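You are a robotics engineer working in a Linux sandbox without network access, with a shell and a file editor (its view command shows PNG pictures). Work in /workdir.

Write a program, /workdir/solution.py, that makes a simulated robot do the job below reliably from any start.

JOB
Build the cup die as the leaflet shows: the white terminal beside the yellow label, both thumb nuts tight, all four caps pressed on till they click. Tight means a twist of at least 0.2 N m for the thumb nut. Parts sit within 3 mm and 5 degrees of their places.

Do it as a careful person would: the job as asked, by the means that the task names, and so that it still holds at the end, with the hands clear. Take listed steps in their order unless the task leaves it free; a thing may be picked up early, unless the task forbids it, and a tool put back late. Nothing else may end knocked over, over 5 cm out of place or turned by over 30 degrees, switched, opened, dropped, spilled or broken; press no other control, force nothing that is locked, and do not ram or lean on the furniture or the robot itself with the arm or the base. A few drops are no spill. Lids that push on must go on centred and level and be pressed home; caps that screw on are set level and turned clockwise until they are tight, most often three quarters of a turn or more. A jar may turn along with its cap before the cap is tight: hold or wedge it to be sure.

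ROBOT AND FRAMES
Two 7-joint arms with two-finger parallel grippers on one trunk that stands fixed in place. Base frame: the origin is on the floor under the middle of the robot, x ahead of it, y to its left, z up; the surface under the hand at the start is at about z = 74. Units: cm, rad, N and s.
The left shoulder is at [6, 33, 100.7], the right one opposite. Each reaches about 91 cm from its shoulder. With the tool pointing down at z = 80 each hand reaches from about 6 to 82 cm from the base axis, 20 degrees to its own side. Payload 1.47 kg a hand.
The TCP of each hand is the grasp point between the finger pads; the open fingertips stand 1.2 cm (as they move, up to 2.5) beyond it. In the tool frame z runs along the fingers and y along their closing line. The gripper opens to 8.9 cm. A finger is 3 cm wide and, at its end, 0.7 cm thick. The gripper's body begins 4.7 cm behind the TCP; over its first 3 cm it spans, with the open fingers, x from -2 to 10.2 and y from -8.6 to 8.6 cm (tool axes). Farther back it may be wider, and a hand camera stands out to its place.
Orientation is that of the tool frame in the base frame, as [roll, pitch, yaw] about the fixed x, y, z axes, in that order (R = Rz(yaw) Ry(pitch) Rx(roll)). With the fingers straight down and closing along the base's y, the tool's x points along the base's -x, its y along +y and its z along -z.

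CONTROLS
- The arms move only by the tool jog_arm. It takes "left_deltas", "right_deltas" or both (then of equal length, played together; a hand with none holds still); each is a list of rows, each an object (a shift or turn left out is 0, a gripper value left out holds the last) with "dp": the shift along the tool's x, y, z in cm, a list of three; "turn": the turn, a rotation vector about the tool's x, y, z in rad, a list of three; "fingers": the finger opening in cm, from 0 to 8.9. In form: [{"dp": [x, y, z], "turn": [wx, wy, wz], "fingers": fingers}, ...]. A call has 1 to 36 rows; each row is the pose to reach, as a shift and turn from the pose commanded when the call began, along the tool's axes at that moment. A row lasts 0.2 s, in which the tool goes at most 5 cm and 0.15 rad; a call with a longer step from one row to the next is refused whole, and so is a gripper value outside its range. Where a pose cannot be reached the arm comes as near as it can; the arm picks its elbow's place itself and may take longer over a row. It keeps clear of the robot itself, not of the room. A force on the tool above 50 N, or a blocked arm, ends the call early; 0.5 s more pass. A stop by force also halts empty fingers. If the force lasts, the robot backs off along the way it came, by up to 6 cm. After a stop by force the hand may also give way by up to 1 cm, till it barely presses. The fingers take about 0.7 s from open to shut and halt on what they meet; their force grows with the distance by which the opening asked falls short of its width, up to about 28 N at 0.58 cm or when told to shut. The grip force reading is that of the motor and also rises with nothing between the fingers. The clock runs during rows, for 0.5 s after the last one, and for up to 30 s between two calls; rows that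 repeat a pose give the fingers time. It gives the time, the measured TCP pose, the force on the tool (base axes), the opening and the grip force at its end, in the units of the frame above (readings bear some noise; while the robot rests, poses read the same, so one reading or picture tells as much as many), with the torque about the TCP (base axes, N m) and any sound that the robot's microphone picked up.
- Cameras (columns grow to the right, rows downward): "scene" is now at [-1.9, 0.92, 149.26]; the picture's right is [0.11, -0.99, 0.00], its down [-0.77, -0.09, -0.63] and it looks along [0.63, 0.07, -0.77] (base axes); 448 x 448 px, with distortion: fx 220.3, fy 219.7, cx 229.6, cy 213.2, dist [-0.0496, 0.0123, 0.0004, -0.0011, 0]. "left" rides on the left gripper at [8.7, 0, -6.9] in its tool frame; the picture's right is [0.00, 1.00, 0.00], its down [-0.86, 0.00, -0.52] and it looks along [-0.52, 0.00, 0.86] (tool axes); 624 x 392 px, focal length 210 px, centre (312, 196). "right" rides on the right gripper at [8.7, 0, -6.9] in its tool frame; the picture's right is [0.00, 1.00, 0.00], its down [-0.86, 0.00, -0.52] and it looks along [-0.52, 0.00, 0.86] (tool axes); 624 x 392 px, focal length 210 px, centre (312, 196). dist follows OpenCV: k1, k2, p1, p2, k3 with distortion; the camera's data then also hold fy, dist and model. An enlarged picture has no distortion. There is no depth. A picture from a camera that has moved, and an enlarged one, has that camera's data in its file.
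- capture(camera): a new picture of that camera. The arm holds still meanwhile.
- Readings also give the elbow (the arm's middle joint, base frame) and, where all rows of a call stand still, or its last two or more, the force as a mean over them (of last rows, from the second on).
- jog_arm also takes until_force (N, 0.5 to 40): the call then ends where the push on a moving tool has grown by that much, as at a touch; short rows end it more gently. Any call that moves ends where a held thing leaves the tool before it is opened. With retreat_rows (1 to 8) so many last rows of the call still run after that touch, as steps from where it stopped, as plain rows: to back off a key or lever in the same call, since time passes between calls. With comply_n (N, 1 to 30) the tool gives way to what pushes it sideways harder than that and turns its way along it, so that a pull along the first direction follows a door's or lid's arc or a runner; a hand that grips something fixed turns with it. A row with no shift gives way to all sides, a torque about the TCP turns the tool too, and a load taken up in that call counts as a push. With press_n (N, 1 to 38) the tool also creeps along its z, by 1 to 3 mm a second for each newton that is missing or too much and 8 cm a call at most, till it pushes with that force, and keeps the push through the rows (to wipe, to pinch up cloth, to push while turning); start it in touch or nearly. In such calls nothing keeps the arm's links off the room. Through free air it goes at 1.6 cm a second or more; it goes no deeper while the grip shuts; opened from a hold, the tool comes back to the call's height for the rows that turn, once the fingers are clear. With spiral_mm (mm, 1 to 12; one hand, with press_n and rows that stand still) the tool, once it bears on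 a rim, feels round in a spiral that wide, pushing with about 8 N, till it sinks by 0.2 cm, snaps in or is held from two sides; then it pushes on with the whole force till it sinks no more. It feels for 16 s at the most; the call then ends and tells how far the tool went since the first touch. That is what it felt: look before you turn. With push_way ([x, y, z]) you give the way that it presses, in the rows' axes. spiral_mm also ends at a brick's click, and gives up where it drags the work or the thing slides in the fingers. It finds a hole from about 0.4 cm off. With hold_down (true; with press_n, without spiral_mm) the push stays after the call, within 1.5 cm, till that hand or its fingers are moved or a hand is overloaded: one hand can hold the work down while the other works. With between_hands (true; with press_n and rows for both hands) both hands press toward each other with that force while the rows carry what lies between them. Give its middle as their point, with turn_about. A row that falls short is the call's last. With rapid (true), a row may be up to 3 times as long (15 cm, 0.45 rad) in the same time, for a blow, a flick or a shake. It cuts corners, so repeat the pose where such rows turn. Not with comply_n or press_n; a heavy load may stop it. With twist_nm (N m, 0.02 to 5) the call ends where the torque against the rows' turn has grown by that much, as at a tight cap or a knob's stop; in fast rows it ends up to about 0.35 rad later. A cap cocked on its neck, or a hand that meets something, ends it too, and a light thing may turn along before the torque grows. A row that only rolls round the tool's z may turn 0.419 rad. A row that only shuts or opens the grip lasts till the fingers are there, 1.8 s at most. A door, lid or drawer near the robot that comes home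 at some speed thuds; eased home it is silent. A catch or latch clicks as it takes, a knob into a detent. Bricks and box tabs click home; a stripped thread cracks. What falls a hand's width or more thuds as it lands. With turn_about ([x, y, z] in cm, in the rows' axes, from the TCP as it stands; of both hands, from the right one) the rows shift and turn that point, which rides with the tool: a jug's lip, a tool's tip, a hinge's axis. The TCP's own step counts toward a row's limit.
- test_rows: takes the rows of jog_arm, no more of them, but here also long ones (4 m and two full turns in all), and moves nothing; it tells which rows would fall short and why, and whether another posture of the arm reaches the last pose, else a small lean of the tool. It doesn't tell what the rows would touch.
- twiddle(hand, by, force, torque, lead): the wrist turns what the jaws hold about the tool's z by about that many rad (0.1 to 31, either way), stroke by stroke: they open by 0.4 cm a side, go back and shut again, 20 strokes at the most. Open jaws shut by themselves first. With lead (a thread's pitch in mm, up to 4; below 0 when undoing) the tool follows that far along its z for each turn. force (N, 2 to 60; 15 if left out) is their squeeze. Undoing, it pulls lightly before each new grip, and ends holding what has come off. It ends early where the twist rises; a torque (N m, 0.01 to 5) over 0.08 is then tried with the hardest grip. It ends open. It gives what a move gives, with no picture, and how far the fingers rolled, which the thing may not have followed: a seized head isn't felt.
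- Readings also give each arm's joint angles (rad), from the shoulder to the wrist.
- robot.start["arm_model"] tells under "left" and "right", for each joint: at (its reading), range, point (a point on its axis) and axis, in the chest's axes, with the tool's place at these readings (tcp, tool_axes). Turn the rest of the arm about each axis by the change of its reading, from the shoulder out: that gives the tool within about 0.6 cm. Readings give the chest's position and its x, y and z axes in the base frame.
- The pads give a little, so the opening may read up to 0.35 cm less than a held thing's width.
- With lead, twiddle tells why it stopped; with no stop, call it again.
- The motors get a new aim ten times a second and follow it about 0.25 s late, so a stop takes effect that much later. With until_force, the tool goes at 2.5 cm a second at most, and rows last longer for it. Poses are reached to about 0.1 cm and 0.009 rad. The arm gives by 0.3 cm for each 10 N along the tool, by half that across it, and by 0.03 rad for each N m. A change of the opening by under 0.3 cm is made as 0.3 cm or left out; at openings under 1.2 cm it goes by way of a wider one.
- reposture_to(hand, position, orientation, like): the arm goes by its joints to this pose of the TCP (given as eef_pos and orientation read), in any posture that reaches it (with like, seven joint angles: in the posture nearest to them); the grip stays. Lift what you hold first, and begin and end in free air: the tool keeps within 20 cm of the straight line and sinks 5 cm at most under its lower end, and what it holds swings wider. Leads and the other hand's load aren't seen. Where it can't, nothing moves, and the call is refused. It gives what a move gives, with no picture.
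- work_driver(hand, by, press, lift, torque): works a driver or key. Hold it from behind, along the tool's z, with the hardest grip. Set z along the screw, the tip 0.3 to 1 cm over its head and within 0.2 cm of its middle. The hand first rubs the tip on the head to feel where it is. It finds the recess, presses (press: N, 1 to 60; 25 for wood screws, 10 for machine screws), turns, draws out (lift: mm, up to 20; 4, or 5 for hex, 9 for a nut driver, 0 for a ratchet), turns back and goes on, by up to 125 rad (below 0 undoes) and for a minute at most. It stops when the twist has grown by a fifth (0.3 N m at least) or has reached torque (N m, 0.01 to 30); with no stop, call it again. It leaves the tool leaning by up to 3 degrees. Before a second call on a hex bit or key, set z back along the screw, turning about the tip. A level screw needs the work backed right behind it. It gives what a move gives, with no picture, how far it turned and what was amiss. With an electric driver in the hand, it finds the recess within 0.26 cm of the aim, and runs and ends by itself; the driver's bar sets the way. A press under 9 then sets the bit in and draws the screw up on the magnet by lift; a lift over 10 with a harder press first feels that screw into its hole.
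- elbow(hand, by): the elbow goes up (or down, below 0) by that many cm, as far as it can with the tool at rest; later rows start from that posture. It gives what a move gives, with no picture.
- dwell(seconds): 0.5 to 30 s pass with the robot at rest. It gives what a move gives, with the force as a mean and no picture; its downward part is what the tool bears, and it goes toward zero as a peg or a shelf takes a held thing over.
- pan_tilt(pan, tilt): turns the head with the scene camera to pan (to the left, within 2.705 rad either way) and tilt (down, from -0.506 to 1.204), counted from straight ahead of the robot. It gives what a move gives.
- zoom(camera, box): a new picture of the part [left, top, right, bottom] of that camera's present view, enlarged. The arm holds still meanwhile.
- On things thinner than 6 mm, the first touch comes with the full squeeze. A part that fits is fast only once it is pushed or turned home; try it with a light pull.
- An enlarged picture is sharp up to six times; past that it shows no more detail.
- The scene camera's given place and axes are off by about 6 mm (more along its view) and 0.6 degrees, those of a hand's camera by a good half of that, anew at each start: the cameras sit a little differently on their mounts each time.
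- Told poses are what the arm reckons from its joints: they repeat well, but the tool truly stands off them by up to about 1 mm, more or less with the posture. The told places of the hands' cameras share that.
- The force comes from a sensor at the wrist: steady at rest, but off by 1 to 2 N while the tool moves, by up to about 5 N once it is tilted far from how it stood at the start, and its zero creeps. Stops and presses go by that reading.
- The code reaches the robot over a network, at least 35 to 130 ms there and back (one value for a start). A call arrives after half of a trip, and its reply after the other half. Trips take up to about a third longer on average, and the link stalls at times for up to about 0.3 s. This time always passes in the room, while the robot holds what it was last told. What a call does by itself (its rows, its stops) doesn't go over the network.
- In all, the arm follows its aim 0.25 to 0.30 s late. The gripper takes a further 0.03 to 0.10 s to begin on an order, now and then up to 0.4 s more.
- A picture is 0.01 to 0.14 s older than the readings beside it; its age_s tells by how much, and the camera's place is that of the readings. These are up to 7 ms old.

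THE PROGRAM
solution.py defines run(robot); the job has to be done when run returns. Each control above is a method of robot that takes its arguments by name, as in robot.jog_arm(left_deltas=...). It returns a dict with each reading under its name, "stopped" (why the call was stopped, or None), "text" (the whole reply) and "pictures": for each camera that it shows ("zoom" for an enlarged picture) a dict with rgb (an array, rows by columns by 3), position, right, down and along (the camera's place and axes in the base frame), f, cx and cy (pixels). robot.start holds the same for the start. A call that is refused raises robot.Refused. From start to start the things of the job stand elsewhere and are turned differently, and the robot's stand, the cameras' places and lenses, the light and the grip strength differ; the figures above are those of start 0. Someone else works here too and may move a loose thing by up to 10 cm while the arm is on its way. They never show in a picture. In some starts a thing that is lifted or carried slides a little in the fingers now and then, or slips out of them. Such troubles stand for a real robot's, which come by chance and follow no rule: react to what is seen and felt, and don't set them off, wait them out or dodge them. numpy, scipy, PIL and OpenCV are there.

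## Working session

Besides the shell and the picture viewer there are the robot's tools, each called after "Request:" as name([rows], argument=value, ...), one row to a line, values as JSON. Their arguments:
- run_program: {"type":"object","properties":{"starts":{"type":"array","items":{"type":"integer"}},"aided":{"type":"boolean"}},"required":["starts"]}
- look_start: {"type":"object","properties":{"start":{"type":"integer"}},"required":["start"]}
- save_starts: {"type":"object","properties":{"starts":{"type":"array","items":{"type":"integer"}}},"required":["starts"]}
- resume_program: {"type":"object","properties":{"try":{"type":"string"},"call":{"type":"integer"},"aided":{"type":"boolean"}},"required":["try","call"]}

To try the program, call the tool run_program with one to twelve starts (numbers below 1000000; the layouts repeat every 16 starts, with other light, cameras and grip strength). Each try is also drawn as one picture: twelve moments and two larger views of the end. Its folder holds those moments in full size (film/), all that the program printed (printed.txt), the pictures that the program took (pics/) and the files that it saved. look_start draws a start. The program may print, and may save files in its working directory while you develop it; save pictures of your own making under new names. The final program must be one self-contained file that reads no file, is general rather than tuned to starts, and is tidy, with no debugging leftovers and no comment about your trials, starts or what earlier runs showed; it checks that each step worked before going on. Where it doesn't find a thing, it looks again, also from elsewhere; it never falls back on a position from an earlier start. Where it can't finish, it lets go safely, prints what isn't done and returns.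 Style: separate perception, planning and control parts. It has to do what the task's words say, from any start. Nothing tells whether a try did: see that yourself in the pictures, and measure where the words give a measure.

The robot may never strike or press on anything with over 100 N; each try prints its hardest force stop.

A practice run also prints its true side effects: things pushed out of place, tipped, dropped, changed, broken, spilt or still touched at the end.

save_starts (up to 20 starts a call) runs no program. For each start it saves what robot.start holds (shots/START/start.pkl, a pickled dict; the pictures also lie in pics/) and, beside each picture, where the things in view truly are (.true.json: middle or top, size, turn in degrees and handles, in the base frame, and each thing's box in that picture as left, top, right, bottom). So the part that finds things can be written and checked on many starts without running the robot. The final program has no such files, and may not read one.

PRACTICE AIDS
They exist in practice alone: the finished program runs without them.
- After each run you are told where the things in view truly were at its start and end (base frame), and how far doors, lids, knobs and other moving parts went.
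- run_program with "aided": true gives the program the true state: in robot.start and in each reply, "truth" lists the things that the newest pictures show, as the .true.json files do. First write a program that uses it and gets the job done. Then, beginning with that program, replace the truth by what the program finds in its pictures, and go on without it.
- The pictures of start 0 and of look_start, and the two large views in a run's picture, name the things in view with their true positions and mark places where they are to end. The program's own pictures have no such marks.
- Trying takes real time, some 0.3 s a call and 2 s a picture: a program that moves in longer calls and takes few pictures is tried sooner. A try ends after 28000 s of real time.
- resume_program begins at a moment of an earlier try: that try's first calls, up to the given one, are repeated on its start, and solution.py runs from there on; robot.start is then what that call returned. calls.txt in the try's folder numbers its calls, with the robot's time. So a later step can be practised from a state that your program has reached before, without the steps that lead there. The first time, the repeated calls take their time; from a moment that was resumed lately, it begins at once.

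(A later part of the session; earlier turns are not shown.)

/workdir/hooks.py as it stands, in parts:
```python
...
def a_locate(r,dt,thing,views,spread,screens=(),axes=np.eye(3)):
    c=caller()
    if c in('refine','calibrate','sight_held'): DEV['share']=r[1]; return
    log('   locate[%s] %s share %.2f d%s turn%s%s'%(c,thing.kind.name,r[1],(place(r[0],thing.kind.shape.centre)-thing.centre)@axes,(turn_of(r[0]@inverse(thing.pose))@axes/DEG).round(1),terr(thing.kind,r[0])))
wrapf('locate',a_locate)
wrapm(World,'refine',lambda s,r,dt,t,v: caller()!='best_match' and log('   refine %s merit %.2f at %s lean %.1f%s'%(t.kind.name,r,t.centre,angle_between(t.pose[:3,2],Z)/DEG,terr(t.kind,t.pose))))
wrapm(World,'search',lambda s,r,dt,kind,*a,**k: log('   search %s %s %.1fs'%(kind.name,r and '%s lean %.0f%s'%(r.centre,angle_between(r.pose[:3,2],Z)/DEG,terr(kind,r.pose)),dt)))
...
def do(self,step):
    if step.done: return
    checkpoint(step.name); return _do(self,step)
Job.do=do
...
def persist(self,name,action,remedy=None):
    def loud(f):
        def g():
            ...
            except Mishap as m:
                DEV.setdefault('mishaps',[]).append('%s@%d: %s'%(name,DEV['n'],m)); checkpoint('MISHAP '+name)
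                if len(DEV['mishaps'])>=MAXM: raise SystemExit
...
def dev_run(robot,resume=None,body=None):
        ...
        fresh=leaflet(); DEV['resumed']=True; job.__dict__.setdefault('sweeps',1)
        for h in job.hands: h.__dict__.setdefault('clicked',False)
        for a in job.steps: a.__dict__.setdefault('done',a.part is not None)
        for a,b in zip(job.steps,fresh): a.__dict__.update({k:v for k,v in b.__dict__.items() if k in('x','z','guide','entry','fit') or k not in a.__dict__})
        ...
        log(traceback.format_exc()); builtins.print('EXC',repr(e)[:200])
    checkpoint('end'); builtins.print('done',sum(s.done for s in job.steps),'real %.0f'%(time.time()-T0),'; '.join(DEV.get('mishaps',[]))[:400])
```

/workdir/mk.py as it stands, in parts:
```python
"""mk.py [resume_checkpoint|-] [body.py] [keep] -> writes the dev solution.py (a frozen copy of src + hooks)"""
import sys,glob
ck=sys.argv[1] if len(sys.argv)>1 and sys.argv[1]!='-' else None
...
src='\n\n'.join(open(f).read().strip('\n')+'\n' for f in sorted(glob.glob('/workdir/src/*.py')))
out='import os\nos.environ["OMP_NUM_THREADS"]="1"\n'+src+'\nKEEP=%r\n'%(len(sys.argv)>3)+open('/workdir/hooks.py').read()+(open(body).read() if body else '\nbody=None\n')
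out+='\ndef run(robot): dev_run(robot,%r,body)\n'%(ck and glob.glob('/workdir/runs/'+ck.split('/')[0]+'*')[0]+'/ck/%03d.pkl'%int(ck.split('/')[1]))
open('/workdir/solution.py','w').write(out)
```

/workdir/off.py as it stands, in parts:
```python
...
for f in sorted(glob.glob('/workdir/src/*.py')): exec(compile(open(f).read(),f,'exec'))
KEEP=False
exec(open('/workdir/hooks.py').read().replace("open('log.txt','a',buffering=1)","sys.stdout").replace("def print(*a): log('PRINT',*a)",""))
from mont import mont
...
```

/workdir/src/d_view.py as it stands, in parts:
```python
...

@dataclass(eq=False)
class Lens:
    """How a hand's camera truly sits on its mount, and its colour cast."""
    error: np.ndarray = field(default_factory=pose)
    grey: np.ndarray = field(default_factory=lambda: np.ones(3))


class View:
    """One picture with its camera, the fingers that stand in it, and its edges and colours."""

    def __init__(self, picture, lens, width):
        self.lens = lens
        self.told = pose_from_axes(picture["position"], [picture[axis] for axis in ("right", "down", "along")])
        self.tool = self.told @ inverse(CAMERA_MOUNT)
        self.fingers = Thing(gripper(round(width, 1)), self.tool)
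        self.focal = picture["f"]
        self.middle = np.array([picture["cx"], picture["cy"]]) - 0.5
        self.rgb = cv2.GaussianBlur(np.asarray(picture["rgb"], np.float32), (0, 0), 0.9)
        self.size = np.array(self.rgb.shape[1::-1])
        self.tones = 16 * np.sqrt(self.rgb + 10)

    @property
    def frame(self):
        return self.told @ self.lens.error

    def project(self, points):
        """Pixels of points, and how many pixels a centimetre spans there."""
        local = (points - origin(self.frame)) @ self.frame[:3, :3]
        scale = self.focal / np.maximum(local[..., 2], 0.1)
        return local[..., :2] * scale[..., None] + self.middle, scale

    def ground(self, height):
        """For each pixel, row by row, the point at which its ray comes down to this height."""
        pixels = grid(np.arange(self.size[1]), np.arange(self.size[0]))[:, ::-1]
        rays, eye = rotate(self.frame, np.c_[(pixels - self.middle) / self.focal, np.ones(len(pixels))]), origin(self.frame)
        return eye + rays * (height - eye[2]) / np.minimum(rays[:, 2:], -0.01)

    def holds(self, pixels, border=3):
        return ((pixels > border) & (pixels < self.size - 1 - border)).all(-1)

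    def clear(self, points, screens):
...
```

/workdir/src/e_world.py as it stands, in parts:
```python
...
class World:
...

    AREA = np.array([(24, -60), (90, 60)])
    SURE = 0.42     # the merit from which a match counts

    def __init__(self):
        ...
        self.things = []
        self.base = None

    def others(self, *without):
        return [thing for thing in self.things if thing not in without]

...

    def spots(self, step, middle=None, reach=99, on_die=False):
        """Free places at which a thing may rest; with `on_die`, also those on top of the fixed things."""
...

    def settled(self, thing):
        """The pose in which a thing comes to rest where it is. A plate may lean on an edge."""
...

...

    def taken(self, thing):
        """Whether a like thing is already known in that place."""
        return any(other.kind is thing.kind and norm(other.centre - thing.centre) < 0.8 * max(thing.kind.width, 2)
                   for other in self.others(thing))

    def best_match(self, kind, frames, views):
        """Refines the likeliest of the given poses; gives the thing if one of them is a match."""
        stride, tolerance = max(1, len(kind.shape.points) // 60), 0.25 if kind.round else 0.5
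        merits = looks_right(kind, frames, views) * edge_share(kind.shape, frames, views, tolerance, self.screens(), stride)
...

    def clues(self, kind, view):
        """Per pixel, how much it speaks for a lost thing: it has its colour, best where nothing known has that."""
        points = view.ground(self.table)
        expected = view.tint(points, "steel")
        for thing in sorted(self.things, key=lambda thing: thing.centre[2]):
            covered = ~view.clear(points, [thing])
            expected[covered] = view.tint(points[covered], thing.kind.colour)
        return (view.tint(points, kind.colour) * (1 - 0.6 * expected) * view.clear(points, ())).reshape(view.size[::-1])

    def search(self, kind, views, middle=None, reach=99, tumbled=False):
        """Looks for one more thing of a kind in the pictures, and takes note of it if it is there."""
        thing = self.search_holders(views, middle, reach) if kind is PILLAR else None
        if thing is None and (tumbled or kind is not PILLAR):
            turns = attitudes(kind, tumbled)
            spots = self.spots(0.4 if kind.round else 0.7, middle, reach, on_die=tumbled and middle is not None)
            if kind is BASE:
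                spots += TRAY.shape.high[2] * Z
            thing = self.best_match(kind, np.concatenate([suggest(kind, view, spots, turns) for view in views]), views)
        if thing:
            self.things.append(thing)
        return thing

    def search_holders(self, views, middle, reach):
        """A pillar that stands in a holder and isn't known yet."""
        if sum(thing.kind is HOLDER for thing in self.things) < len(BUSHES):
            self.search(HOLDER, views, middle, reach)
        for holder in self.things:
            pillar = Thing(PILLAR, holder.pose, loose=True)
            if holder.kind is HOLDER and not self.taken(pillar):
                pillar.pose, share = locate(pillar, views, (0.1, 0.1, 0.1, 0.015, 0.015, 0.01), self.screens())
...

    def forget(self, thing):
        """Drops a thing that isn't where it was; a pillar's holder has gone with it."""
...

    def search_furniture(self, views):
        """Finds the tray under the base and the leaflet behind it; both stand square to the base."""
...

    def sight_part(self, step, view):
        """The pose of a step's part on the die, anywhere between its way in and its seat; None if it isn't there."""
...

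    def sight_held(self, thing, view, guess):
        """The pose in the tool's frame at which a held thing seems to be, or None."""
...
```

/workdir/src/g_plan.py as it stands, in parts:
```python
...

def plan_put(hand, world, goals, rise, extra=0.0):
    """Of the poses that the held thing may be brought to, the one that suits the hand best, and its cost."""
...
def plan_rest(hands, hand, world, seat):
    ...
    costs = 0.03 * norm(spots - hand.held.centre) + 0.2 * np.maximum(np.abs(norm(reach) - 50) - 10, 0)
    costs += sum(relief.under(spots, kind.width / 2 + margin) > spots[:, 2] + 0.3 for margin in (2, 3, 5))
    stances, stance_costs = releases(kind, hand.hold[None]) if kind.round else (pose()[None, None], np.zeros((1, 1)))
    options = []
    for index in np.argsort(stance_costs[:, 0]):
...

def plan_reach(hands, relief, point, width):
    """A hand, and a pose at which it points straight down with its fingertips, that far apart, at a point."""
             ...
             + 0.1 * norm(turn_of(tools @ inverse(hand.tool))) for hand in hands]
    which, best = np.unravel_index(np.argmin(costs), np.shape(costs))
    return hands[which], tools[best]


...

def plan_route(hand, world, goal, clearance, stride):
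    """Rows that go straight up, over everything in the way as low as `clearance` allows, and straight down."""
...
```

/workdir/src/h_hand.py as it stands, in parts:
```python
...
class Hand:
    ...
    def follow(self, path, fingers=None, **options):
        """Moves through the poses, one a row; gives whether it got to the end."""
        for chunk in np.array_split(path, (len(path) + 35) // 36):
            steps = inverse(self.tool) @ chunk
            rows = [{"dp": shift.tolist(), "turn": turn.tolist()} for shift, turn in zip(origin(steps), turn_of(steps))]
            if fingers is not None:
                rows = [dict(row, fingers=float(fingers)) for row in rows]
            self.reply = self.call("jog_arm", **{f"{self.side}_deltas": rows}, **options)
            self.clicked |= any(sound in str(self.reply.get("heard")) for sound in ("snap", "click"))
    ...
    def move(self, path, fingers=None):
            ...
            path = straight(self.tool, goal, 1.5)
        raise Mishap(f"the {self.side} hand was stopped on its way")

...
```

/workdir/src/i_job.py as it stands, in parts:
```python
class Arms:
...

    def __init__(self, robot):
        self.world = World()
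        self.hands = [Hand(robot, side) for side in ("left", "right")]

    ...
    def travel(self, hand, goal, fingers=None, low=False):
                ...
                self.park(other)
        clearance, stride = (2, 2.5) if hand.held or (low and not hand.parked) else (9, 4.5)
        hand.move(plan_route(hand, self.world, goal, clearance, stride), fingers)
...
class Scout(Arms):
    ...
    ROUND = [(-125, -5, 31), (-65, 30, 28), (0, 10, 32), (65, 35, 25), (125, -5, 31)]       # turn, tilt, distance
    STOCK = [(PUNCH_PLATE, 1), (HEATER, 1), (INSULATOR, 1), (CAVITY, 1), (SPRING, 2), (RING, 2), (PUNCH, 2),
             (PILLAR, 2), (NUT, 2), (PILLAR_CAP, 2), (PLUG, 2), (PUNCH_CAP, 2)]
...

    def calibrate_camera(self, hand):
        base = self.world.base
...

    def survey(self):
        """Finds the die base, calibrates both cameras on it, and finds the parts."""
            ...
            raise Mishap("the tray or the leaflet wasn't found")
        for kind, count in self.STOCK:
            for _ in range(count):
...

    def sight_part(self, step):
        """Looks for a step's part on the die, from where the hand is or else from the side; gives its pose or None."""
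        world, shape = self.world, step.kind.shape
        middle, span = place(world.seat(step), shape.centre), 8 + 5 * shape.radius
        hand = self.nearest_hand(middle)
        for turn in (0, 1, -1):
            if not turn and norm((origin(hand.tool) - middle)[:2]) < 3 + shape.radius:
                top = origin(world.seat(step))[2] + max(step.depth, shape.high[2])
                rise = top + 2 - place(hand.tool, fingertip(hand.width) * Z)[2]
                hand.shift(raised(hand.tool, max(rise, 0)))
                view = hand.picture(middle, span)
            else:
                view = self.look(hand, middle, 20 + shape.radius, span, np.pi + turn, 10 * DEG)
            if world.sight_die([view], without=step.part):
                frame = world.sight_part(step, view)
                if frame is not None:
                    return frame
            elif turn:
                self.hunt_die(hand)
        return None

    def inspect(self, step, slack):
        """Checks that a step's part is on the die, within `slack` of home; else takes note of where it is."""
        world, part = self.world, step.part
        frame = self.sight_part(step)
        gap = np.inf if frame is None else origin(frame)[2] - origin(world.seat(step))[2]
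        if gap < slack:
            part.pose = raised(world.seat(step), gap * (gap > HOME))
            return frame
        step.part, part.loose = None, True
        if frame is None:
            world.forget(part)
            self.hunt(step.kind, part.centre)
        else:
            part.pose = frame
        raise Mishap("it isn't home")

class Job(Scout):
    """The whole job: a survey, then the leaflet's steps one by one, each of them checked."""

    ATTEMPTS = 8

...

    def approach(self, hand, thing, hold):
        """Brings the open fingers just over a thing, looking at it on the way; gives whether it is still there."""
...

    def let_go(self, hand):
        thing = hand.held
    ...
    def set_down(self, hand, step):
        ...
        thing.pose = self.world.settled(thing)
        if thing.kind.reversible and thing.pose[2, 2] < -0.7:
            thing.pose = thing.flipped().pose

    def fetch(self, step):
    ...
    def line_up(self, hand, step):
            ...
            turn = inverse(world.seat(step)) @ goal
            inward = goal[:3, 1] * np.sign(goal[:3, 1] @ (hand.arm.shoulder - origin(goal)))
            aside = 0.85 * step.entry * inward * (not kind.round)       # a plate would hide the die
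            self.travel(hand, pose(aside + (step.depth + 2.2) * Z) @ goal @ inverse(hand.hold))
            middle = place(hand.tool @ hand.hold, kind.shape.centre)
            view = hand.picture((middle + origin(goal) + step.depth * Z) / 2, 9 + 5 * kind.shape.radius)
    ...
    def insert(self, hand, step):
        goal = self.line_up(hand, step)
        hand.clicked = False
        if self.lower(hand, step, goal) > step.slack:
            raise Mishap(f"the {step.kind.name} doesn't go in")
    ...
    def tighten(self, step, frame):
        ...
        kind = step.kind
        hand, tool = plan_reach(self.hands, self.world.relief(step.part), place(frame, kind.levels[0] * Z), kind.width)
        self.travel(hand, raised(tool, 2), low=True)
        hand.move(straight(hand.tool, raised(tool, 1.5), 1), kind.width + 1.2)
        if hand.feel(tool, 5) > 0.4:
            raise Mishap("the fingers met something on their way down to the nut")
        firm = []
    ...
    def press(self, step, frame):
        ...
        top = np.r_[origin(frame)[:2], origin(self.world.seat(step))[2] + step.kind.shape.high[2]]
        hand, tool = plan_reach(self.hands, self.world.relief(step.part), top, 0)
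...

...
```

```bash
cd /workdir; cat > ed.py <<'EOF'
def sub(path, old, new, n=1):
    path='/workdir/src/'+path if '/' not in path and path[1]=='_' else path
    s=open(path).read(); assert s.count(old)>=1,(path,old); assert n==0 or s.count(old)==1,('many',path,old); open(path,'w').write(s.replace(old,new))
def between(path, start, end, new):
    """replaces from `start` up to (not including) `end`"""
    path='/workdir/src/'+path if '/' not in path and path[1]=='_' else path
    s=open(path).read(); i=s.index(start); j=s.index(end,i+1) if end else len(s); open(path,'w').write(s[:i]+new+s[j:])
EOF
python - <<'EOF'
from ed import *
between('d_view.py','    def ground(self','    def holds(','''    def ground(self, height, stride):
        """For every few pixels, row by row, the point at which the ray comes down to this height."""
        pixels = grid(*(np.arange(0, size, stride) for size in self.size[::-1]))[:, ::-1]
        rays = rotate(self.frame, np.c_[(pixels - self.middle) / self.focal, np.ones(len(pixels))])
        return origin(self.frame) + rays * (height - origin(self.frame)[2]) / np.minimum(rays[:, 2:], -0.01)

''')
between('e_world.py','    def clues(self','    def search_holders','''    def clues(self, kind, view):
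        """Per pixel, how much it speaks for a lost thing: it has its colour, best where nothing known has that."""
        points = view.ground(self.table, 2)
        expected = view.tint(points, "steel")
        for thing in sorted(self.things, key=lambda thing: thing.centre[2]):
            covered = ~view.clear(points, [thing])
            expected[covered] = view.tint(points[covered], thing.kind.colour)
        clues = view.tint(points, kind.colour) * (1 - 0.6 * expected) * view.clear(points, ())
        return np.kron(clues.reshape((view.size[::-1] + 1) // 2), np.ones((2, 2)))

    def search(self, kind, views, middle=None, tumbled=False):
        """Looks for one more thing of a kind, all over the table or around a point that all the views hold,
        and takes note of it if it is there."""
        thing = self.search_holders(views, middle) if kind is PILLAR else None
        if thing is None and (tumbled or kind is not PILLAR):
            spots = self.spots(0.4 if kind.round else 0.7, middle)
            if kind is BASE:
                spots += TRAY.shape.high[2] * Z
            frames = [suggest(kind, view, spots, attitudes(kind, tumbled)) for view in views]
            if middle is not None and tumbled:
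                clues = {view: self.clues(kind, view) for view in views}
                frames.append(rummage(kind, clues, self.airspace(middle), self.screens()))
            thing = self.best_match(kind, np.concatenate(frames), views)
        if thing:
            thing.face_up()
            self.things.append(thing)
        return thing

''')
sub('e_world.py','''    def search_holders(self, views, middle, reach):''','''    def search_holders(self, views, middle):''')
sub('e_world.py','''self.search(HOLDER, views, middle, reach)''','''self.search(HOLDER, views, middle)''')
between('e_world.py','    def spots(self','    def settled','''    def spots(self, step, middle=None):
        """Free places at which a thing may rest; those around a point include the top of the die."""
        low, high = self.AREA if middle is None else np.clip(middle[:2] + [[-self.NEAR], [self.NEAR]], *self.AREA)
        spots = grid(np.arange(low[0], high[0], step), np.arange(low[1], high[1], step), [0.0])
        ground = [thing for thing in self.things if thing.kind is TRAY or (middle is not None and not thing.loose)]
        spots[:, 2] = Relief(self.table, ground).under(spots, 0)
        return spots[self.relief().under(spots, 0) < spots[:, 2] + 0.3]

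    def airspace(self, middle):
        """Points in the free space around a place, as high as a fallen thing may reach."""
        points = np.random.default_rng(0).uniform((-self.NEAR, -self.NEAR, 0), (self.NEAR, self.NEAR, 14), (250000, 3))
        points += (*middle[:2], self.table)
        return points[points[:, 2] > self.relief().under(points, 0)]

''')
sub('e_world.py','''    SURE = 0.42     # the merit from which a match counts
''','''    NEAR = 18       # how far around a place a lost thing is looked for at first
    SURE = 0.42     # the merit from which a match counts
''')
sub('e_world.py','''        self.base = None

''','''        self.base = None
        self.misses = []    # tool poses at which a grasp has failed

''')
between('e_world.py','    def taken(self','    def best_match','''    def taken(self, thing):
        """Whether a like thing is already known in that place, or any thing stands where its middle would be."""
        if thing.kind.levels and thing.kind is not PILLAR and self.relief().under(thing.centre, 0) > thing.centre[2] + 0.4:
            return True
        return any(other.kind is thing.kind and norm(other.centre - thing.centre) < 0.8 * max(thing.kind.width, 2)
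                   for other in self.others(thing))

''')
between('e_world.py','    def forget(self','    def search_furniture','''    def review(self, views):
        """Checks the known things that the views should show, and forgets those that have gone."""
        def in_sight(thing):
            top = place(thing.pose, thing.kind.shape.high[2] * Z)[None]
            return any(view.holds(view.project(top)[0], 30) & view.clear(top, self.screens(thing)) for view in views)

        if in_sight(self.base) or any(view.holds(view.project(self.base.centre)[0]) for view in views):
            self.sight_die(views) or self.sight_die(views, 12)
        for thing in [thing for thing in self.things if (thing.loose or thing.kind is HOLDER) and in_sight(thing)]:
            if self.refine(thing, views) < self.SURE:
                self.things.remove(thing)

    def restock(self, views, middle=None):
        """Looks for the parts that aren't accounted for, lying in any way; gives whether all of them are now."""
        for kind in self.missing():
            thing = self.search(kind, views, middle, tumbled=True)
            if thing:
                thing.stray = True
        return not self.missing()

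    def missing(self):
        return [kind for kind, count in STOCK.items() for _ in range(count - sum(thing.kind is kind for thing in self.things))]

''')

# ---- planning
between('g_plan.py','@dataclass\nclass Pick','def plan_put','''@dataclass
class Pick:
    cost: float
    hand: object
    tool: np.ndarray
    opening: float
    direct: bool        # whether the thing can go straight to its place from this grasp


DETOUR = 4     # what it costs to set a thing down and take it again


def plan_pick(hands, world, thing, seat, rise):
    """The best way to take a thing: so that it can go to its seat, or else to a better place for a new grasp."""
    kind, relief, plans = thing.kind, world.relief(thing), []
    tumbled = kind.round and thing.pose[2, 2] < 0.7
    tools, costs = turning_grasps(kind) if tumbled else grasps(kind)
    picks = thing.pose @ symmetries(kind)[:, None] @ tools
    likely = (np.abs(picks[..., 2, 1]) < (0.3 if kind.round else 0.65)) & (picks[..., 2, 2] < -0.6) & np.isfinite(costs)
    central = (np.abs(origin(tools)[:, 0]) < 3.5) & (costs < 3) & (tools[:, 2, 2] < -kind.upright) & (not tumbled)
    repeats = sum(1.0 * (norm(origin(miss @ inverse(picks)) - origin(miss) + origin(picks)) < 1) for miss in world.misses)
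    for hand in hands:
        put_costs = np.full(len(tools), np.inf)
        put_costs[central] = hand_costs(hand.arm, relief, seat @ symmetries(kind)[:, None] @ tools[central],
                                        kind.width, kind.width + 0.8, rise).min(0)
        for spare, risk in ((1.4, 0), (0.7, 1.5)):
            total = np.full(likely.shape, np.inf)
            total[likely] = hand_costs(hand.arm, relief, picks[likely], kind.width, kind.width + spare, 5)
            total += risk + repeats + costs + np.minimum(put_costs, DETOUR)
            total += 0.3 if hand.parked else 0.03 * norm(turn_of(picks @ inverse(hand.tool)))
            best = np.unravel_index(total.argmin(), total.shape)
            plans.append(Pick(total[best], hand, picks[best], kind.width + spare, put_costs[best[1]] < DETOUR))
    best = min(plans, key=lambda plan: plan.cost)
    return best if np.isfinite(best.cost) else None


def plan_drag(world, thing):
    """The point on top of a thing by which to draw it, and the shift that brings it most into the open."""
    relief, skin = world.relief(thing), apply(thing.pose, thing.kind.shape.skin(0.5))
    near = skin[norm((skin - thing.centre)[:, :2]) < 0.5 + 0.5 * thing.kind.width]
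    shifts = rotate(spin(Z, around(16)), 4 * X)
    swept = skin + np.linspace(0.2, 1, 5)[:, None, None, None] * shifts[:, None]
    bumps = np.mean(relief.under(swept, 0) > swept[..., 2] + 0.2, (0, 2))
    crowding = np.mean(relief.under(swept[-1], 2) > skin[:, 2].min() + 0.3, 1)
    remoteness = norm(thing.centre + shifts - world.base.centre * (1, 0, 1))
    return np.r_[thing.centre[:2], near[:, 2].max()], shifts[np.argmin(10 * bumps + crowding + 0.02 * remoteness)]


''')
sub('g_plan.py','''    repeats = sum(1.0 * (norm(origin(miss @ inverse(picks)) - origin(miss) + origin(picks)) < 1) for miss in world.misses)
''','''    repeats = sum(np.abs(picks - miss).sum((-2, -1)) < 2 for miss in world.misses)
''')
sub('g_plan.py','''    which, best = np.unravel_index(np.argmin(costs), np.shape(costs))
    return hands[which], tools[best]
''','''    which, best = np.unravel_index(np.argmin(costs), np.shape(costs))
    return (hands[which], tools[best]) if np.isfinite(costs[which][best]) else (None, None)
''')
between('g_plan.py','def plan_route',None,'''def strides(paths, points):
    """How far the fastest of the tool's points goes over the table from each pose of the paths to the next."""
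    return norm(np.diff(apply(paths, points)[..., :2], axis=1)).max(-1)


def lifted(paths, relief, points, clearance):
    """The paths at the least heights at which the tool's points clear everything, rising and sinking on a slope."""
    room = headroom(relief, paths.reshape(-1, 4, 4), points, 1.25).reshape(paths.shape[:2])
    heights = origin(paths)[..., 2] + clearance - room
    heights[:, [0, -1]] = np.maximum(heights[:, [0, -1]], origin(paths)[:, [0, -1], 2])
    gone = np.cumsum(np.pad(strides(paths, points[::len(points) // 20]), ((0, 0), (1, 0))), 1)
    sloped = heights[:, None] - 1.2 * np.maximum(np.abs(gone[:, None] - gone[..., None]) - 1.5, 0)
    return raised(paths, sloped.max(-1) - origin(paths)[..., 2])


def hazard(paths, world, relief, load):
    """The length of each path, which counts for more where a load would fall far or on to other things."""
    points, ground = apply(paths, load), world.table + TRAY.shape.high[2]
    fall = np.maximum(points[..., 2].min(-1) - ground, 0)
    clutter = np.minimum(3 * np.mean(relief.under(points, 2.0) > ground + 0.3, -1), 1)
    lengths = np.hypot(strides(paths, load), np.diff(origin(paths)[..., 2]))
    return np.sum(lengths * (1 + 0.3 * fall + clutter * (2 + fall))[:, 1:], 1) + 2 * fall[:, 0] + 2 * fall[:, -1]


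def plan_route(hand, world, goal, clearance, stride):
    """Rows that go straight up, along a curve as low as `clearance` allows, and straight down. A load goes
    round other things rather than over them."""
    relief, start, shares = world.relief(hand.held), hand.tool, np.linspace(0, 1, 46)
    wanted = hand.arm.sense * (hand.joints[6] - hand.arm.solve(goal)[0][0, 6])
    turn = wanted + wrap(lean_and_heading(goal)[1] - lean_and_heading(start)[1] - wanted)
    paths = np.array([glide(start, goal, np.clip((shares - max(late, 0)) / (1 - abs(late)), 0, 1), turn)
                      for late in (0, -0.6, 0.6)])
    paths[..., :3, 3] = origin(glide(start, goal, shares))
    inward = unit((hand.arm.shoulder - (origin(start) + origin(goal)) / 2) * (1, 1, 0))
    bends = np.multiply.outer([(0, 0), (8, 8), (19, 19)], inward)
    if hand.held:
        pulls = np.concatenate([[0 * X]] + [rotate(spin(Z, around(8)), size * X) for size in (10, 24)])
        bends = np.r_[bends, grid(range(len(pulls)), range(len(pulls))).choose(pulls) if False else pulls[grid(range(len(pulls)), range(len(pulls)))]]
    bows = 3 * (shares * (1 - shares))[:, None] * (np.c_[1 - shares, shares] @ bends)
    paths = (pose(bows)[:, None] @ paths).reshape(-1, len(shares), 4, 4)
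    if hand.held:
        load = apply(hand.hold, hand.held.kind.shape.paint)
        stretch = norm(place(paths, -22 * Z) - hand.arm.shoulder)
        overreach = np.maximum(stretch.max(1) - np.maximum(stretch[:, [0, -1]].max(1), 70), 0)
        paths = paths[np.argsort(hazard(lifted(paths, relief, load, clearance), world, relief, load) + 50 * overreach)[:24]]
    paths = lifted(paths, relief, probes(hand.width, hand.held, hand.hold), clearance)
    costs = hazard(paths, world, relief, load) if hand.held else np.arange(len(paths))
    misses = np.sum(~hand.arm.solve(paths[:, ::3])[1].reshape(len(paths), -1), 1)
    path = paths[np.argmin(costs + 1000 * misses)]
    return np.concatenate([straight(start, path[0], 0.6 * stride), paced(path, stride), straight(path[-1], goal, 0.6 * stride)])
''')
sub('g_plan.py','''np.r_[bends, grid(range(len(pulls)), range(len(pulls))).choose(pulls) if False else pulls[grid(range(len(pulls)), range(len(pulls)))]]''','''np.r_[bends, pulls[grid(range(len(pulls)), range(len(pulls)))]]''')
EOF
grep -n "def rotate" -A2 src/a_geom.py
```

```text
47:def rotate(frame, vectors):
48-    return np.asarray(vectors) @ np.swapaxes(frame[..., :3, :3], -1, -2)
49-
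```

```bash
cd /workdir; python - <<'EOF'
from ed import *
between('e_world.py','    def taken(self','    def best_match','''    def taken(self, thing):
        """Whether the place of a thing is that of a like one, or lies for the most part within others."""
        points = apply(thing.pose, thing.kind.shape.paint)
        buried = thing.loose and np.mean(self.relief().under(points, 0) > points[:, 2] + 0.4) > 0.6
        return buried or any(other.kind is thing.kind and norm(other.centre - thing.centre) < 0.8 * max(thing.kind.width, 2)
                             for other in self.others(thing))

''')
sub('e_world.py','''        if in_sight(self.base) or any(view.holds(view.project(self.base.centre)[0]) for view in views):
            self.sight_die(views) or self.sight_die(views, 12)
''','''        if any(view.holds(view.project(self.base.centre)[0]) for view in views) and not self.sight_die(views):
            self.sight_die(views, 12)
''')
sub('g_plan.py','total += risk + repeats + costs','total += risk + 2 * repeats + costs')
sub('g_plan.py','''    costs += sum(relief.under(spots, kind.width / 2 + margin) > spots[:, 2] + 0.3 for margin in (2, 3, 5))
''','''    costs += sum(relief.under(spots, kind.width / 2 + margin) > spots[:, 2] + 0.3 for margin in (2, 3, 5))
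    costs += 0.2 * (relief.under(np.linspace(hand.held.centre, spots, 30), 2.0).max(0) - spots[:, 2])
''')
sub('g_plan.py','''def plan_reach(''','''def plan_hover(hand, step, goal):
    """Where the tool waits over a part's way in; a plate waits to one side, as it would hide the die."""
    sides = np.outer((0, 0) if step.kind.round else (8.5, -8.5), goal[:3, 1])
    tools = pose(sides + (step.depth + 2.2) * Z) @ goal @ inverse(hand.hold)
    return tools[np.argmin(hand.arm.strain(tools) + 0.1 * norm(origin(tools) - origin(hand.tool)))]


def plan_reach(''')
sub('h_hand.py','''        """Moves through the poses, one a row; gives whether it got to the end."""
        for chunk in np.array_split(path, (len(path) + 35) // 36):
            steps = inverse(self.tool) @ chunk
            rows = [{"dp": shift.tolist(), "turn": turn.tolist()} for shift, turn in zip(origin(steps), turn_of(steps))]
            if fingers is not None:
                rows = [dict(row, fingers=float(fingers)) for row in rows]
''','''        """Moves through the poses, one a row, and sets the fingers in the last rows; gives whether it got to the end."""
        chunks = np.array_split(path, (len(path) + 35) // 36)
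        for chunk in chunks:
            steps = inverse(self.tool) @ chunk
            rows = [{"dp": shift.tolist(), "turn": turn.tolist()} for shift, turn in zip(origin(steps), turn_of(steps))]
            if fingers is not None and chunk is chunks[-1]:
                rows[-7:] = [dict(row, fingers=float(fingers)) for row in rows[-7:]]
''')
sub('h_hand.py','''        raise Mishap(f"the {self.side} hand was stopped on its way")''','''        raise Mishap(f"the {self.side} hand didn't get to its goal ({self.reply['stopped'] or 'it fell short'})")''')
p='i_job.py'
sub(p,'''        clearance, stride = (2, 2.5) if hand.held''','''        clearance, stride = (1.7, 2.2) if hand.held''')
between(p,'    STOCK = [','    def __init__(self, robot):\n        super().__init__(robot)\n        self.sweeps','\n')
between(p,'    def calibrate_camera','    def survey','''    def look_round(self, hand, point, span):
        """Pictures of a place from all sides."""
        toward, side = np.arctan2(*(hand.arm.shoulder - point)[1::-1]), np.sign(hand.arm.shoulder[1])
        return [self.look(hand, point, distance + 0.3 * (span - 38), span, toward + side * turn * DEG, tilt * DEG)
                for turn, tilt, distance in self.ROUND]

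    def calibrate_camera(self, hand):
        base = self.world.base
        views = self.look_round(hand, base.centre, 38)
        calibrate(hand.lens, base, views, 0.9)
        if calibrate(hand.lens, base, views, 0.15) < 0.6:
            raise Mishap("the pictures of the die base don't agree")

''')
between(p,'        for kind, count in self.STOCK','    def sight_held','''        for kind in world.missing():
            world.search(kind, views, tumbled=kind is SPRING)

    def take_stock(self, point):
        """Brings what is known up to date: around a point, and all over the table if a part is still missing."""
        world, point = self.world, np.r_[point[:2], self.world.table + 2]
        views = self.look_round(self.nearest_hand(point), point, 58)
        world.review(views)
        if not world.restock(views, point):
            views = self.sweep()
            world.review(views)
            world.restock(views)

''')
between(p,'    def sight_part','class Job','''    def sight_part(self, step):
        """Looks for a step's part on the die, from where the hand is or else from the side; gives its pose or None."""
        world, shape = self.world, step.kind.shape
        middle, span = place(world.seat(step), shape.centre), 8 + 5 * shape.radius
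        hand = self.nearest_hand(middle)
        for turn in (0, 1, -1):
            if not turn and norm((origin(hand.tool) - middle)[:2]) < 3 + shape.radius:
                top = origin(world.seat(step))[2] + max(step.depth, shape.high[2])
                rise = top + 2 - place(hand.tool, fingertip(hand.width) * Z)[2]
                hand.shift(raised(hand.tool, max(rise, 0)))
                view = hand.picture(middle, span)
            else:
                view = self.look(hand, middle, 20 + shape.radius, span, np.pi + turn, 10 * DEG)
            frame = world.sight_part(step, view) if world.sight_die([view], without=step.part) else None
            if frame is not None:
                return frame
        return None

    def inspect(self, step, slack):
        """Checks that a step's part is on the die, within `slack` of home; else takes note of where it is."""
        world, part = self.world, step.part
        frame = self.sight_part(step)
        gap = np.inf if frame is None else origin(frame)[2] - origin(world.seat(step))[2]
        if gap < slack:
            part.pose = raised(world.seat(step), gap * (gap > HOME))
            return frame
        step.part, part.loose = None, True
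        if frame is None:
            world.things.remove(part)
        else:
            part.pose = frame
        raise Mishap("it isn't home")


''')
between(p,'    def approach','    def let_go','''    def approach(self, pick, thing):
        """Brings the open fingers just over a thing, looking at it on the way. Gives the pose at which they will
        grasp it, or None if it doesn't lie quite as it was thought to."""
        hand, kind, planned, grasp = pick.hand, thing.kind, thing.centre, inverse(thing.pose) @ pick.tool
        way = unit(Z - pick.tool[2, 1] * pick.tool[:3, 1])      # upward between the fingers
        top = np.max((apply(thing.pose, kind.shape.points) - place(pick.tool, fingertip(kind.width) * Z)) @ way)
        for height, opening in ((top + 4, self.OPEN), (top + 0.5, pick.opening)):
            above = pose(height * way) @ thing.pose @ grasp
            if opening == self.OPEN:
                self.travel(hand, above, opening)
            else:
                hand.move(straight(hand.tool, above, 1.5), opening)
            view = hand.picture(thing.centre, 4 + 3.5 * kind.shape.radius)
            merit = self.world.refine(thing, [view])
            if self.world.flip(thing, view, merit):
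                return None
            if merit < self.world.SURE:
                self.world.things.remove(thing)
                raise Mishap(f"the {kind.name} isn't where it was")
            if norm(thing.centre - planned) > 0.7:
                return None
        hand.shift(pose((top + 0.4) * way) @ thing.pose @ grasp)
        return thing.pose @ grasp

    def take(self, step):
        """Takes hold of a part for this step; gives the plan, or None if a new plan is needed."""
        kind, world, seat = step.kind, self.world, self.world.seat(step)
        if not world.loose(kind):
            raise Mishap(f"no {kind.name} was found")
        thing = min(world.loose(kind), key=lambda thing: norm(thing.centre - origin(seat)))
        pick = plan_pick(self.hands, world, thing, seat, step.depth + 2.5)
        if pick is None or len(world.misses) > 3:
            world.misses.clear()
            self.drag(thing)
            raise Mishap(f"the {kind.name} lay where it couldn't be grasped")
        world.misses.append(pick.tool)
        hand, tool = pick.hand, self.approach(pick, thing)
        if tool is None:
            world.misses.pop()
            return None
        if hand.feel(tool, 5, 0.5) > 0.4:
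            raise Mishap(f"the fingers met something on their way down to the {kind.name}")
        hand.grip(0)
        hand.held, hand.hold = thing, centred(inverse(hand.tool) @ thing.pose, kind)
        if not hand.loaded:
            hand.held = None
            hand.grip(min(max(hand.width, kind.width) + 1.4, self.OPEN))
            raise Mishap(f"the fingers didn't close on the {kind.name}")
        view = hand.picture_held()
        hand.hold = inverse(hand.tool) @ fit(thing, [view], UNMOVED, world.screens(thing), hand.tool[:3, :3])
        hand.seen = self.sight_held(hand, view, hand.hold)
        world.misses.clear()
        return pick

    def reach(self, thing, point, width, height):
        """Brings a hand that high over a point of a thing; gives the hand and its pose with the fingertips there."""
        hand, tool = plan_reach(self.hands, self.world.relief(thing), point, width)
        if hand is None:
            raise Mishap(f"the {thing.kind.name} is out of reach")
        self.travel(hand, raised(tool, height), low=not thing.loose)
        hand.grip(width and width + 1.2)
        return hand, tool

    def drag(self, thing):
        """Draws a part into the open, with the shut fingertips on top of it."""
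        top, shift = plan_drag(self.world, thing)
        hand, tool = self.reach(thing, top, 0, 2)
        hand.feel(raised(tool, -0.5), 3)
        hand.feel(pose(shift - 0.1 * Z) @ hand.tool, 15)

''')
sub(p,'''        if thing.kind.reversible and thing.pose[2, 2] < -0.7:
            thing.pose = thing.flipped().pose
''','''        thing.face_up()
''')
between(p,'            inward = goal','            middle = place(hand.tool','''            self.travel(hand, plan_hover(hand, step, goal))
''')
sub(p,'''                self.hunt_die(hand)
                continue
            goal =''','''                raise Mishap("the die isn't where it was")
            goal =''')
between(p,'        hand, tool = plan_reach(self.hands, self.world.relief(step.part), place(frame','        if hand.feel(tool, 5) > 0.4:\n            raise Mishap("the fingers met something on their way down to the nut','''        hand, tool = self.reach(step.part, place(frame, kind.levels[0] * Z), kind.width, 1.8)
''')
between(p,'        hand, tool = plan_reach(self.hands, self.world.relief(step.part), top','        hand.clicked = False\n        for force','''        hand, tool = self.reach(step.part, top, 0, step.depth + 0.5)
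''')
between(p,'    def recover','    def do(','''    def unload(self, step):
        """After a mishap the hand comes up, and what it still holds is set down."""
        for hand in self.hands:
            if not hand.parked:
                hand.resync()
                hand.feel(raised(hand.tool, 1), 15, 0.5)
            if hand.loaded:
                self.set_down(hand, step)
            elif hand.held:
                part, hand.held = hand.held, None
                part.pose = hand.tool @ hand.hold
                if norm(origin(inverse(self.world.seat(step)) @ part.pose)[:2]) < 1:
                    step.part, part.loose = part, False
                else:
                    self.world.things.remove(part)

    def recover(self, step):
        places = [origin(hand.tool) for hand in self.hands if not hand.parked] + [self.world.base.centre]
        self.unload(step)
        self.take_stock(places[0])

''')
sub(p,'''self.persist("letting go", lambda: self.recover(step))''','''self.persist("letting go", lambda: self.unload(step))''')
sub(p,'ATTEMPTS = 8','ATTEMPTS = 12')
EOF
cat > t4.py <<'EOF'
import off; off.LOG=open('/dev/null','w'); from off import *
# draws carry routes for the pictures taken right after grasps
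run=sys.argv[1]; ims=[]
for f in sorted(glob.glob(R(run)+'/o/*.pkl')):
    n=int(f[-7:-4])
    if n<60: continue
    d=restore(f); h=d['hand']; job=d['job']; W=job.world
    if h.held is None or h.held.centre[2]>82 or norm((h.held.centre-W.base.centre)[:2])<9: continue
    step=[s for s in job.steps if not s.done][0]
    if step.kind is not h.held.kind: continue
    goal,_=plan_put(h,W,W.seat(step)@symmetries(step.kind),step.depth+2.5)
    if goal is None: continue
    t=time.time(); path=plan_route(h,W,plan_hover(h,step,goal),1.7,2.2); dt=time.time()-t
    H=W.relief(h.held).heights; im=cv2.cvtColor(np.clip((H-74)*18+40,0,255).astype('u1'),cv2.COLOR_GRAY2BGR)
    for T in path:
        c=place(T@h.hold,step.kind.shape.centre); b=apply(T@h.hold,step.kind.shape.points)[:,2].min()-75.2
        cv2.circle(im,(int((c[1]+90)*4),int(c[0]*4)),2,(0,255,0) if b<2.2 else (0,255,255) if b<4.5 else (0,0,255),-1)
    im=np.ascontiguousarray(im[110:350,140:560][::-1,::-1]); cv2.putText(im,'%s %dr %.1fs'%(step.name,len(path),dt),(3,232),0,.45,(255,255,255)); ims.append(im)
ims+=[0*ims[0]]*(-len(ims)%4)
cv2.imwrite('v/m.png',np.vstack([np.hstack(ims[i:i+4]) for i in range(0,len(ims),4)]))
EOF
python t4.py 020_start3
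```

```text
(no output)
```

View /workdir/v/m.png

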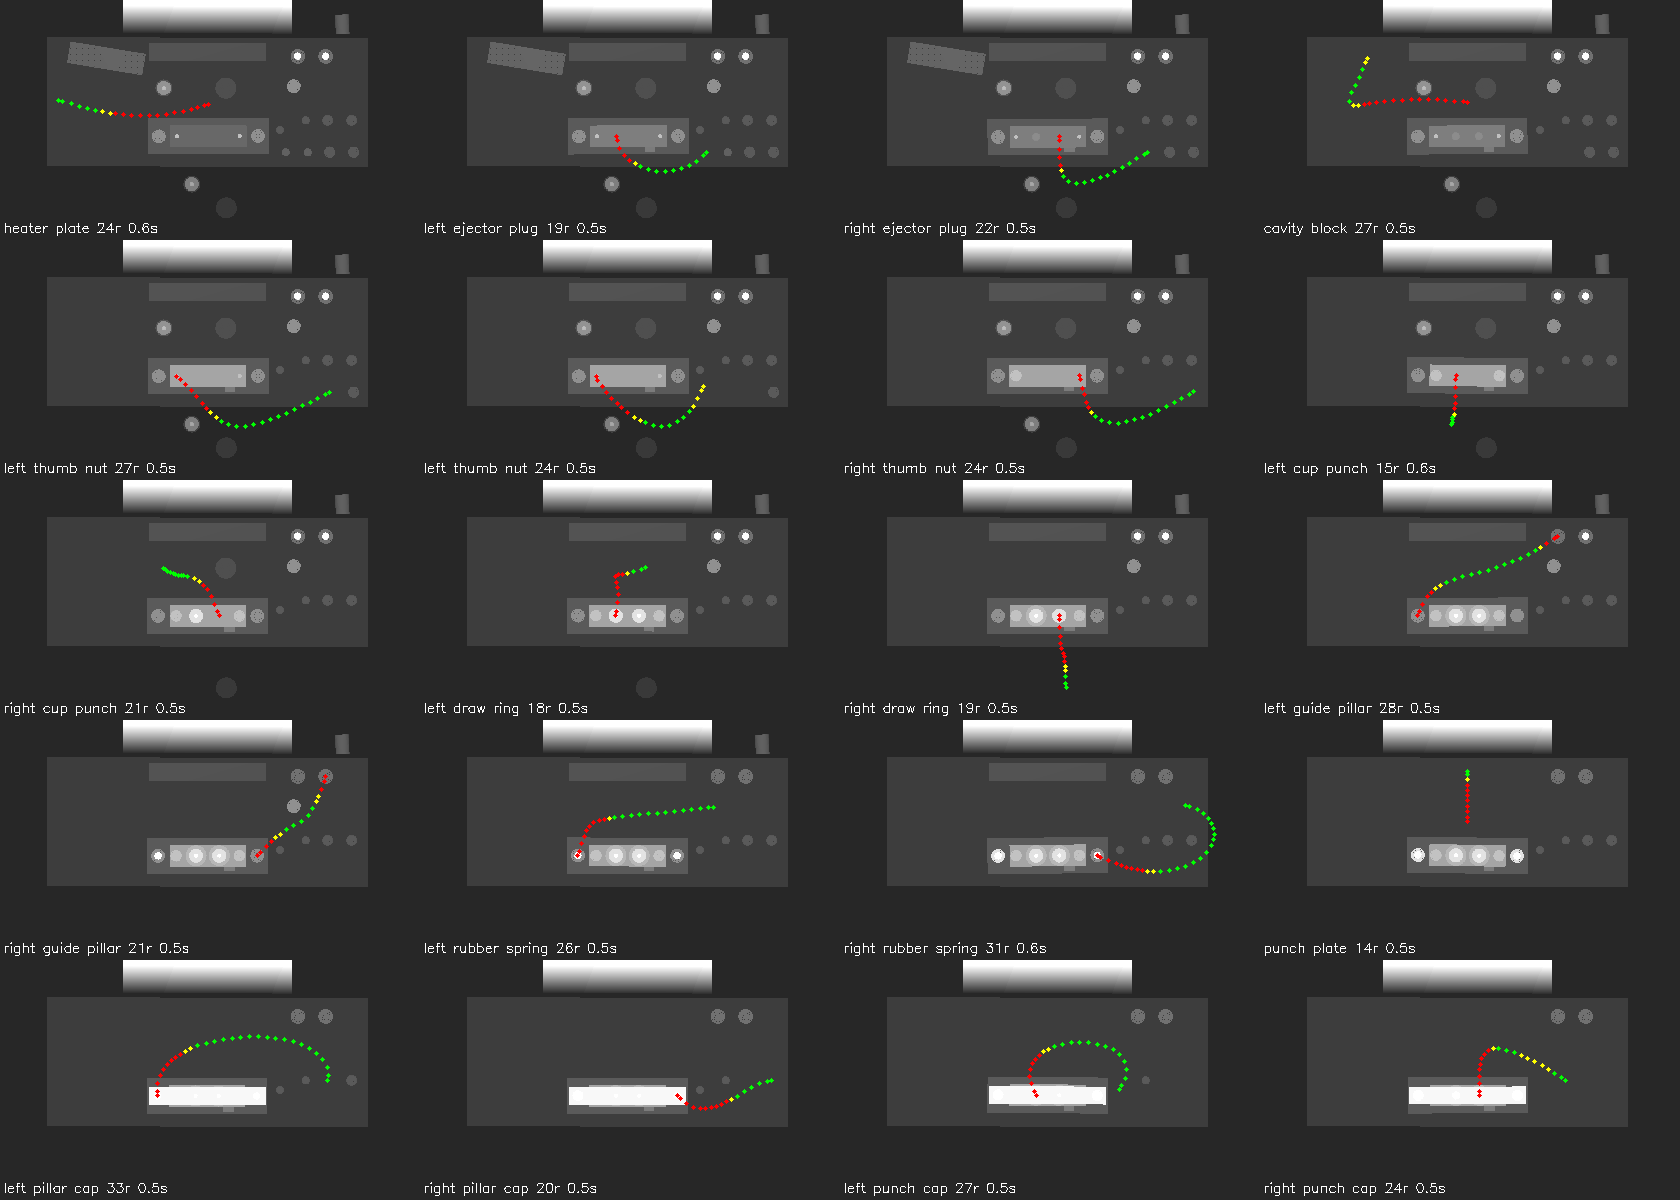

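```bash
cd /workdir; python - <<'EOF'
from ed import *
p='/workdir/hooks.py'
sub(p,"MAXM=8\n","""MAXM=40
_move=Hand.move
def move(self,path,fingers=None):
    rnd=DEV.setdefault('rnd',np.random.default_rng(int(time.time()*1000)%2**31))
    step=[s for s in DEV['job'].steps if not s.done][:1]; key=step and step[0].name
    if self.held and len(path)>9 and DEV.setdefault('drops',{}).get(key,0)<1 and rnd.random()<CHAOS*(1 if self.held.kind.round else 1.4):
        DEV['drops'][key]=1; k=int(rnd.integers(2,len(path)-1)); log('CHAOS drop',key,'row',k,'of',len(path),'at',place(path[k]@self.hold,self.held.kind.shape.centre))
        part=np.r_[path,path[-1:],path[-1:]][:k+3]
        if len(part)>36: self.follow(part[:20]); part=part[20:]
        steps=inverse(self.tool)@part; rows=[{"dp":s.tolist(),"turn":t.tolist()} for s,t in zip(origin(steps),turn_of(steps))]
        for r in rows[-3:]: r['fingers']=self.width+.9
        self.reply=self.call("jog_arm",**{self.side+"_deltas":rows}); self.resync(); self.grip(0); self.resync(); self.parked=False
        raise Mishap('chaos')
    return _move(self,path,fingers)
Hand.move=move
wrapm(World,'review',lambda s,r,dt,v: log('   review missing',[k.name for k in s.missing()],'%.0fs'%dt))
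wrapf('plan_drag',lambda r,dt,*a: log('   plan_drag',*r))
""")
sub(p,"if c in('refine','calibrate','sight_held')","if c in('refine','calibrate','sight_held','rummage','<listcomp>')")
sub(p,"caller()!='best_match' and","caller()!='best_match' and (caller()!='review' or r<.6) and")
sub(p,"DEV.setdefault('mishaps',[]).append('%s@%d: %s'%(name,DEV['n'],m)); checkpoint('MISHAP '+name)","DEV.setdefault('mishaps',[]).append('%s@%d: %s'%(name,DEV['n'],m)); checkpoint('MISHAP %s: %s'%(name,m))")
sub(p,"'; '.join(DEV.get('mishaps',[]))[:400])","len(DEV.get('mishaps',[])),'mishaps')")
sub(p,"        for h in job.hands: h.__dict__.setdefault('clicked',False)\n","        job.world.__dict__.setdefault('misses',[])\n")
sub('/workdir/mk.py',"'\\nKEEP=%r\\n'%(len(sys.argv)>3)","'\\nKEEP=%r\\nCHAOS=%s\\n'%(len(sys.argv)>3,os.environ.get('CHAOS',0))")
sub('/workdir/mk.py',"import sys,glob","import sys,glob,os")
sub('/workdir/off.py',"KEEP=False","KEEP=False; CHAOS=0")
EOF
python mk.py 020_start1/432 - keep; python -c "import solution" ; rm -f log.txt; python -m pyflakes solution.py 2>/dev/null | head
```

```text
(no output)
```

Request:
resume_program(try="020_start1", call=432, aided=true)

```text
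start 1: the program ran to its end; ended at 1140 s after 3 calls; force stops 0; side effects: none; picture: runs/021_start1/film.png
truly, at the start (base frame, cm): insulating plate middle [52.2, 28.0, 75.6], turned 101.0 degrees; heater plate middle [66.6, 34.8, 75.8], turned 90.0 degrees; cavity block middle [78.1, 26.0, 76.3], turned -93.0 degrees; punch plate middle [79.5, -4.9, 75.8], turned -91.0 degrees; ejector plug middle [45.8, -11.2, 75.0], turned 148.0 degrees; cup punch middle [67.1, 16.6, 78.7], turned 25.0 degrees; draw ring middle [70.5, -6.5, 75.7], turned -90.0 degrees; guide pillar middle [78.5, -24.5, 80.7], turned -90.0 degrees; rubber spring middle [71.0, -23.5, 77.5], turned -90.0 degrees; ejector plug middle [54.5, -27.0, 76.2], turned -90.0 degrees; cup punch middle [46.1, -17.6, 77.5], turned 130.0 degrees; draw ring middle [70.5, -14.7, 75.7], turned -90.0 degrees; guide pillar middle [78.5, -31.5, 80.7], turned -90.0 degrees; rubber spring middle [73.5, -40.1, 77.5], turned 128.0 degrees; thumb nut middle [54.5, -32.5, 76.0], turned 90.0 degrees; punch cap middle [62.5, -21.5, 76.0], turned 90.0 degrees
truly, at the end (base frame, cm): insulating plate middle [58.5, -2.0, 77.2], turned 90.0 degrees; heater plate middle [57.9, -1.9, 78.2], turned -90.0 degrees; cavity block middle [58.5, -1.9, 79.9], turned -90.0 degrees; punch plate middle [62.9, -5.0, 82.9], turned -125.0 degrees; ejector plug middle [58.4, -4.8, 78.6], turned 164.0 degrees; cup punch middle [58.5, 1.0, 83.1], turned -40.0 degrees; draw ring middle [58.5, 1.0, 81.5], turned -75.0 degrees; guide pillar middle [58.5, 10.5, 82.3], turned -74.0 degrees; rubber spring middle [58.6, 10.5, 82.1], turned -45.0 degrees; ejector plug middle [58.5, 0.9, 78.6], turned -91.0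 degrees; cup punch middle [58.4, -4.8, 83.1], turned 116.0 degrees; draw ring middle [58.4, -4.7, 81.5], turned -46.0 degrees; guide pillar middle [58.5, -14.5, 82.3], turned -75.0 degrees; rubber spring middle [58.5, -14.5, 82.1], turned -171.0 degrees; thumb nut middle [58.5, 5.9, 81.8], turned 105.0 degrees; punch cap middle [62.5, -21.5, 76.0], turned 90.0 degrees
EXC ValueError('list.remove(x): x not in list')
done 15 real 1877 1 mishaps
```

```bash
cd /workdir; cat runs/021_start1/log.txt | cut -c1-200 | tail -30
```

```text
=== MISHAP punch plate: the punch plate isn't where it was (checkpoint 434, real 1876s)
PRINT punch plate: the punch plate isn't where it was
435 R 4r until_=15 p[79. -11.09 83.57] F[-0.6 0.5 0.5] w8.89
Traceback (most recent call last):
  File "solution.py", line 2142, in dev_run
    try: (body or Job.build)(job)
         ~~~~~~~~~~~~~~~~~~~^^^^^
  File "solution.py", line 1978, in build
    if not self.persist(step.name, lambda: self.do(step), lambda: self.recover(step)):
           ~~~~~~~~~~~~^^^^^^^^^^^^^^^^^^^^^^^^^^^^^^^^^^^^^^^^^^^^^^^^^^^^^^^^^^^^^^
  File "solution.py", line 2112, in persist
    return _persist(self,name,loud(action),loud(remedy))
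  File "solution.py", line 1959, in persist
    remedy()
    ~~~~~~^^
  File "solution.py", line 2106, in g
    try: f()
         ~^^
  File "solution.py", line 1978, in <lambda>
    if not self.persist(step.name, lambda: self.do(step), lambda: self.recover(step)):
                                                                  ~~~~~~~~~~~~^^^^^^
  File "solution.py", line 1942, in recover
    self.unload(step)
    ~~~~~~~~~~~^^^^^^
  File "solution.py", line 1938, in unload
    self.world.things.remove(part)
    ~~~~~~~~~~~~~~~~~~~~~~~~^^^^^^
ValueError: list.remove(x): x not in list

=== end (checkpoint 435, real 1877s)
```

```bash
cd /workdir; python - <<'EOF'
from ed import *
p='/workdir/hooks.py'
sub(p,"checkpoint('MISHAP %s: %s'%(name,m))","self.mishap=True; checkpoint('MISHAP %s: %s'%(name,m)); self.mishap=False")
sub(p,"    checkpoint(step.name); return _do(self,step)","    if DEV.pop('pending',False): raise Mishap('resumed')\n    checkpoint(step.name); return _do(self,step)")
sub(p,"        job.world.__dict__.setdefault('misses',[])\n","        job.world.__dict__.setdefault('misses',[]); DEV['pending']=getattr(job,'mishap',any(h.held for h in job.hands))\n")
EOF
python mk.py 020_start1/432 - keep; grep -n "dev_run(robot," solution.py
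```

```text
2133:def dev_run(robot,resume=None,body=None):
2150:def run(robot): dev_run(robot,'/workdir/runs/020_start1/ck/432.pkl',body)
```

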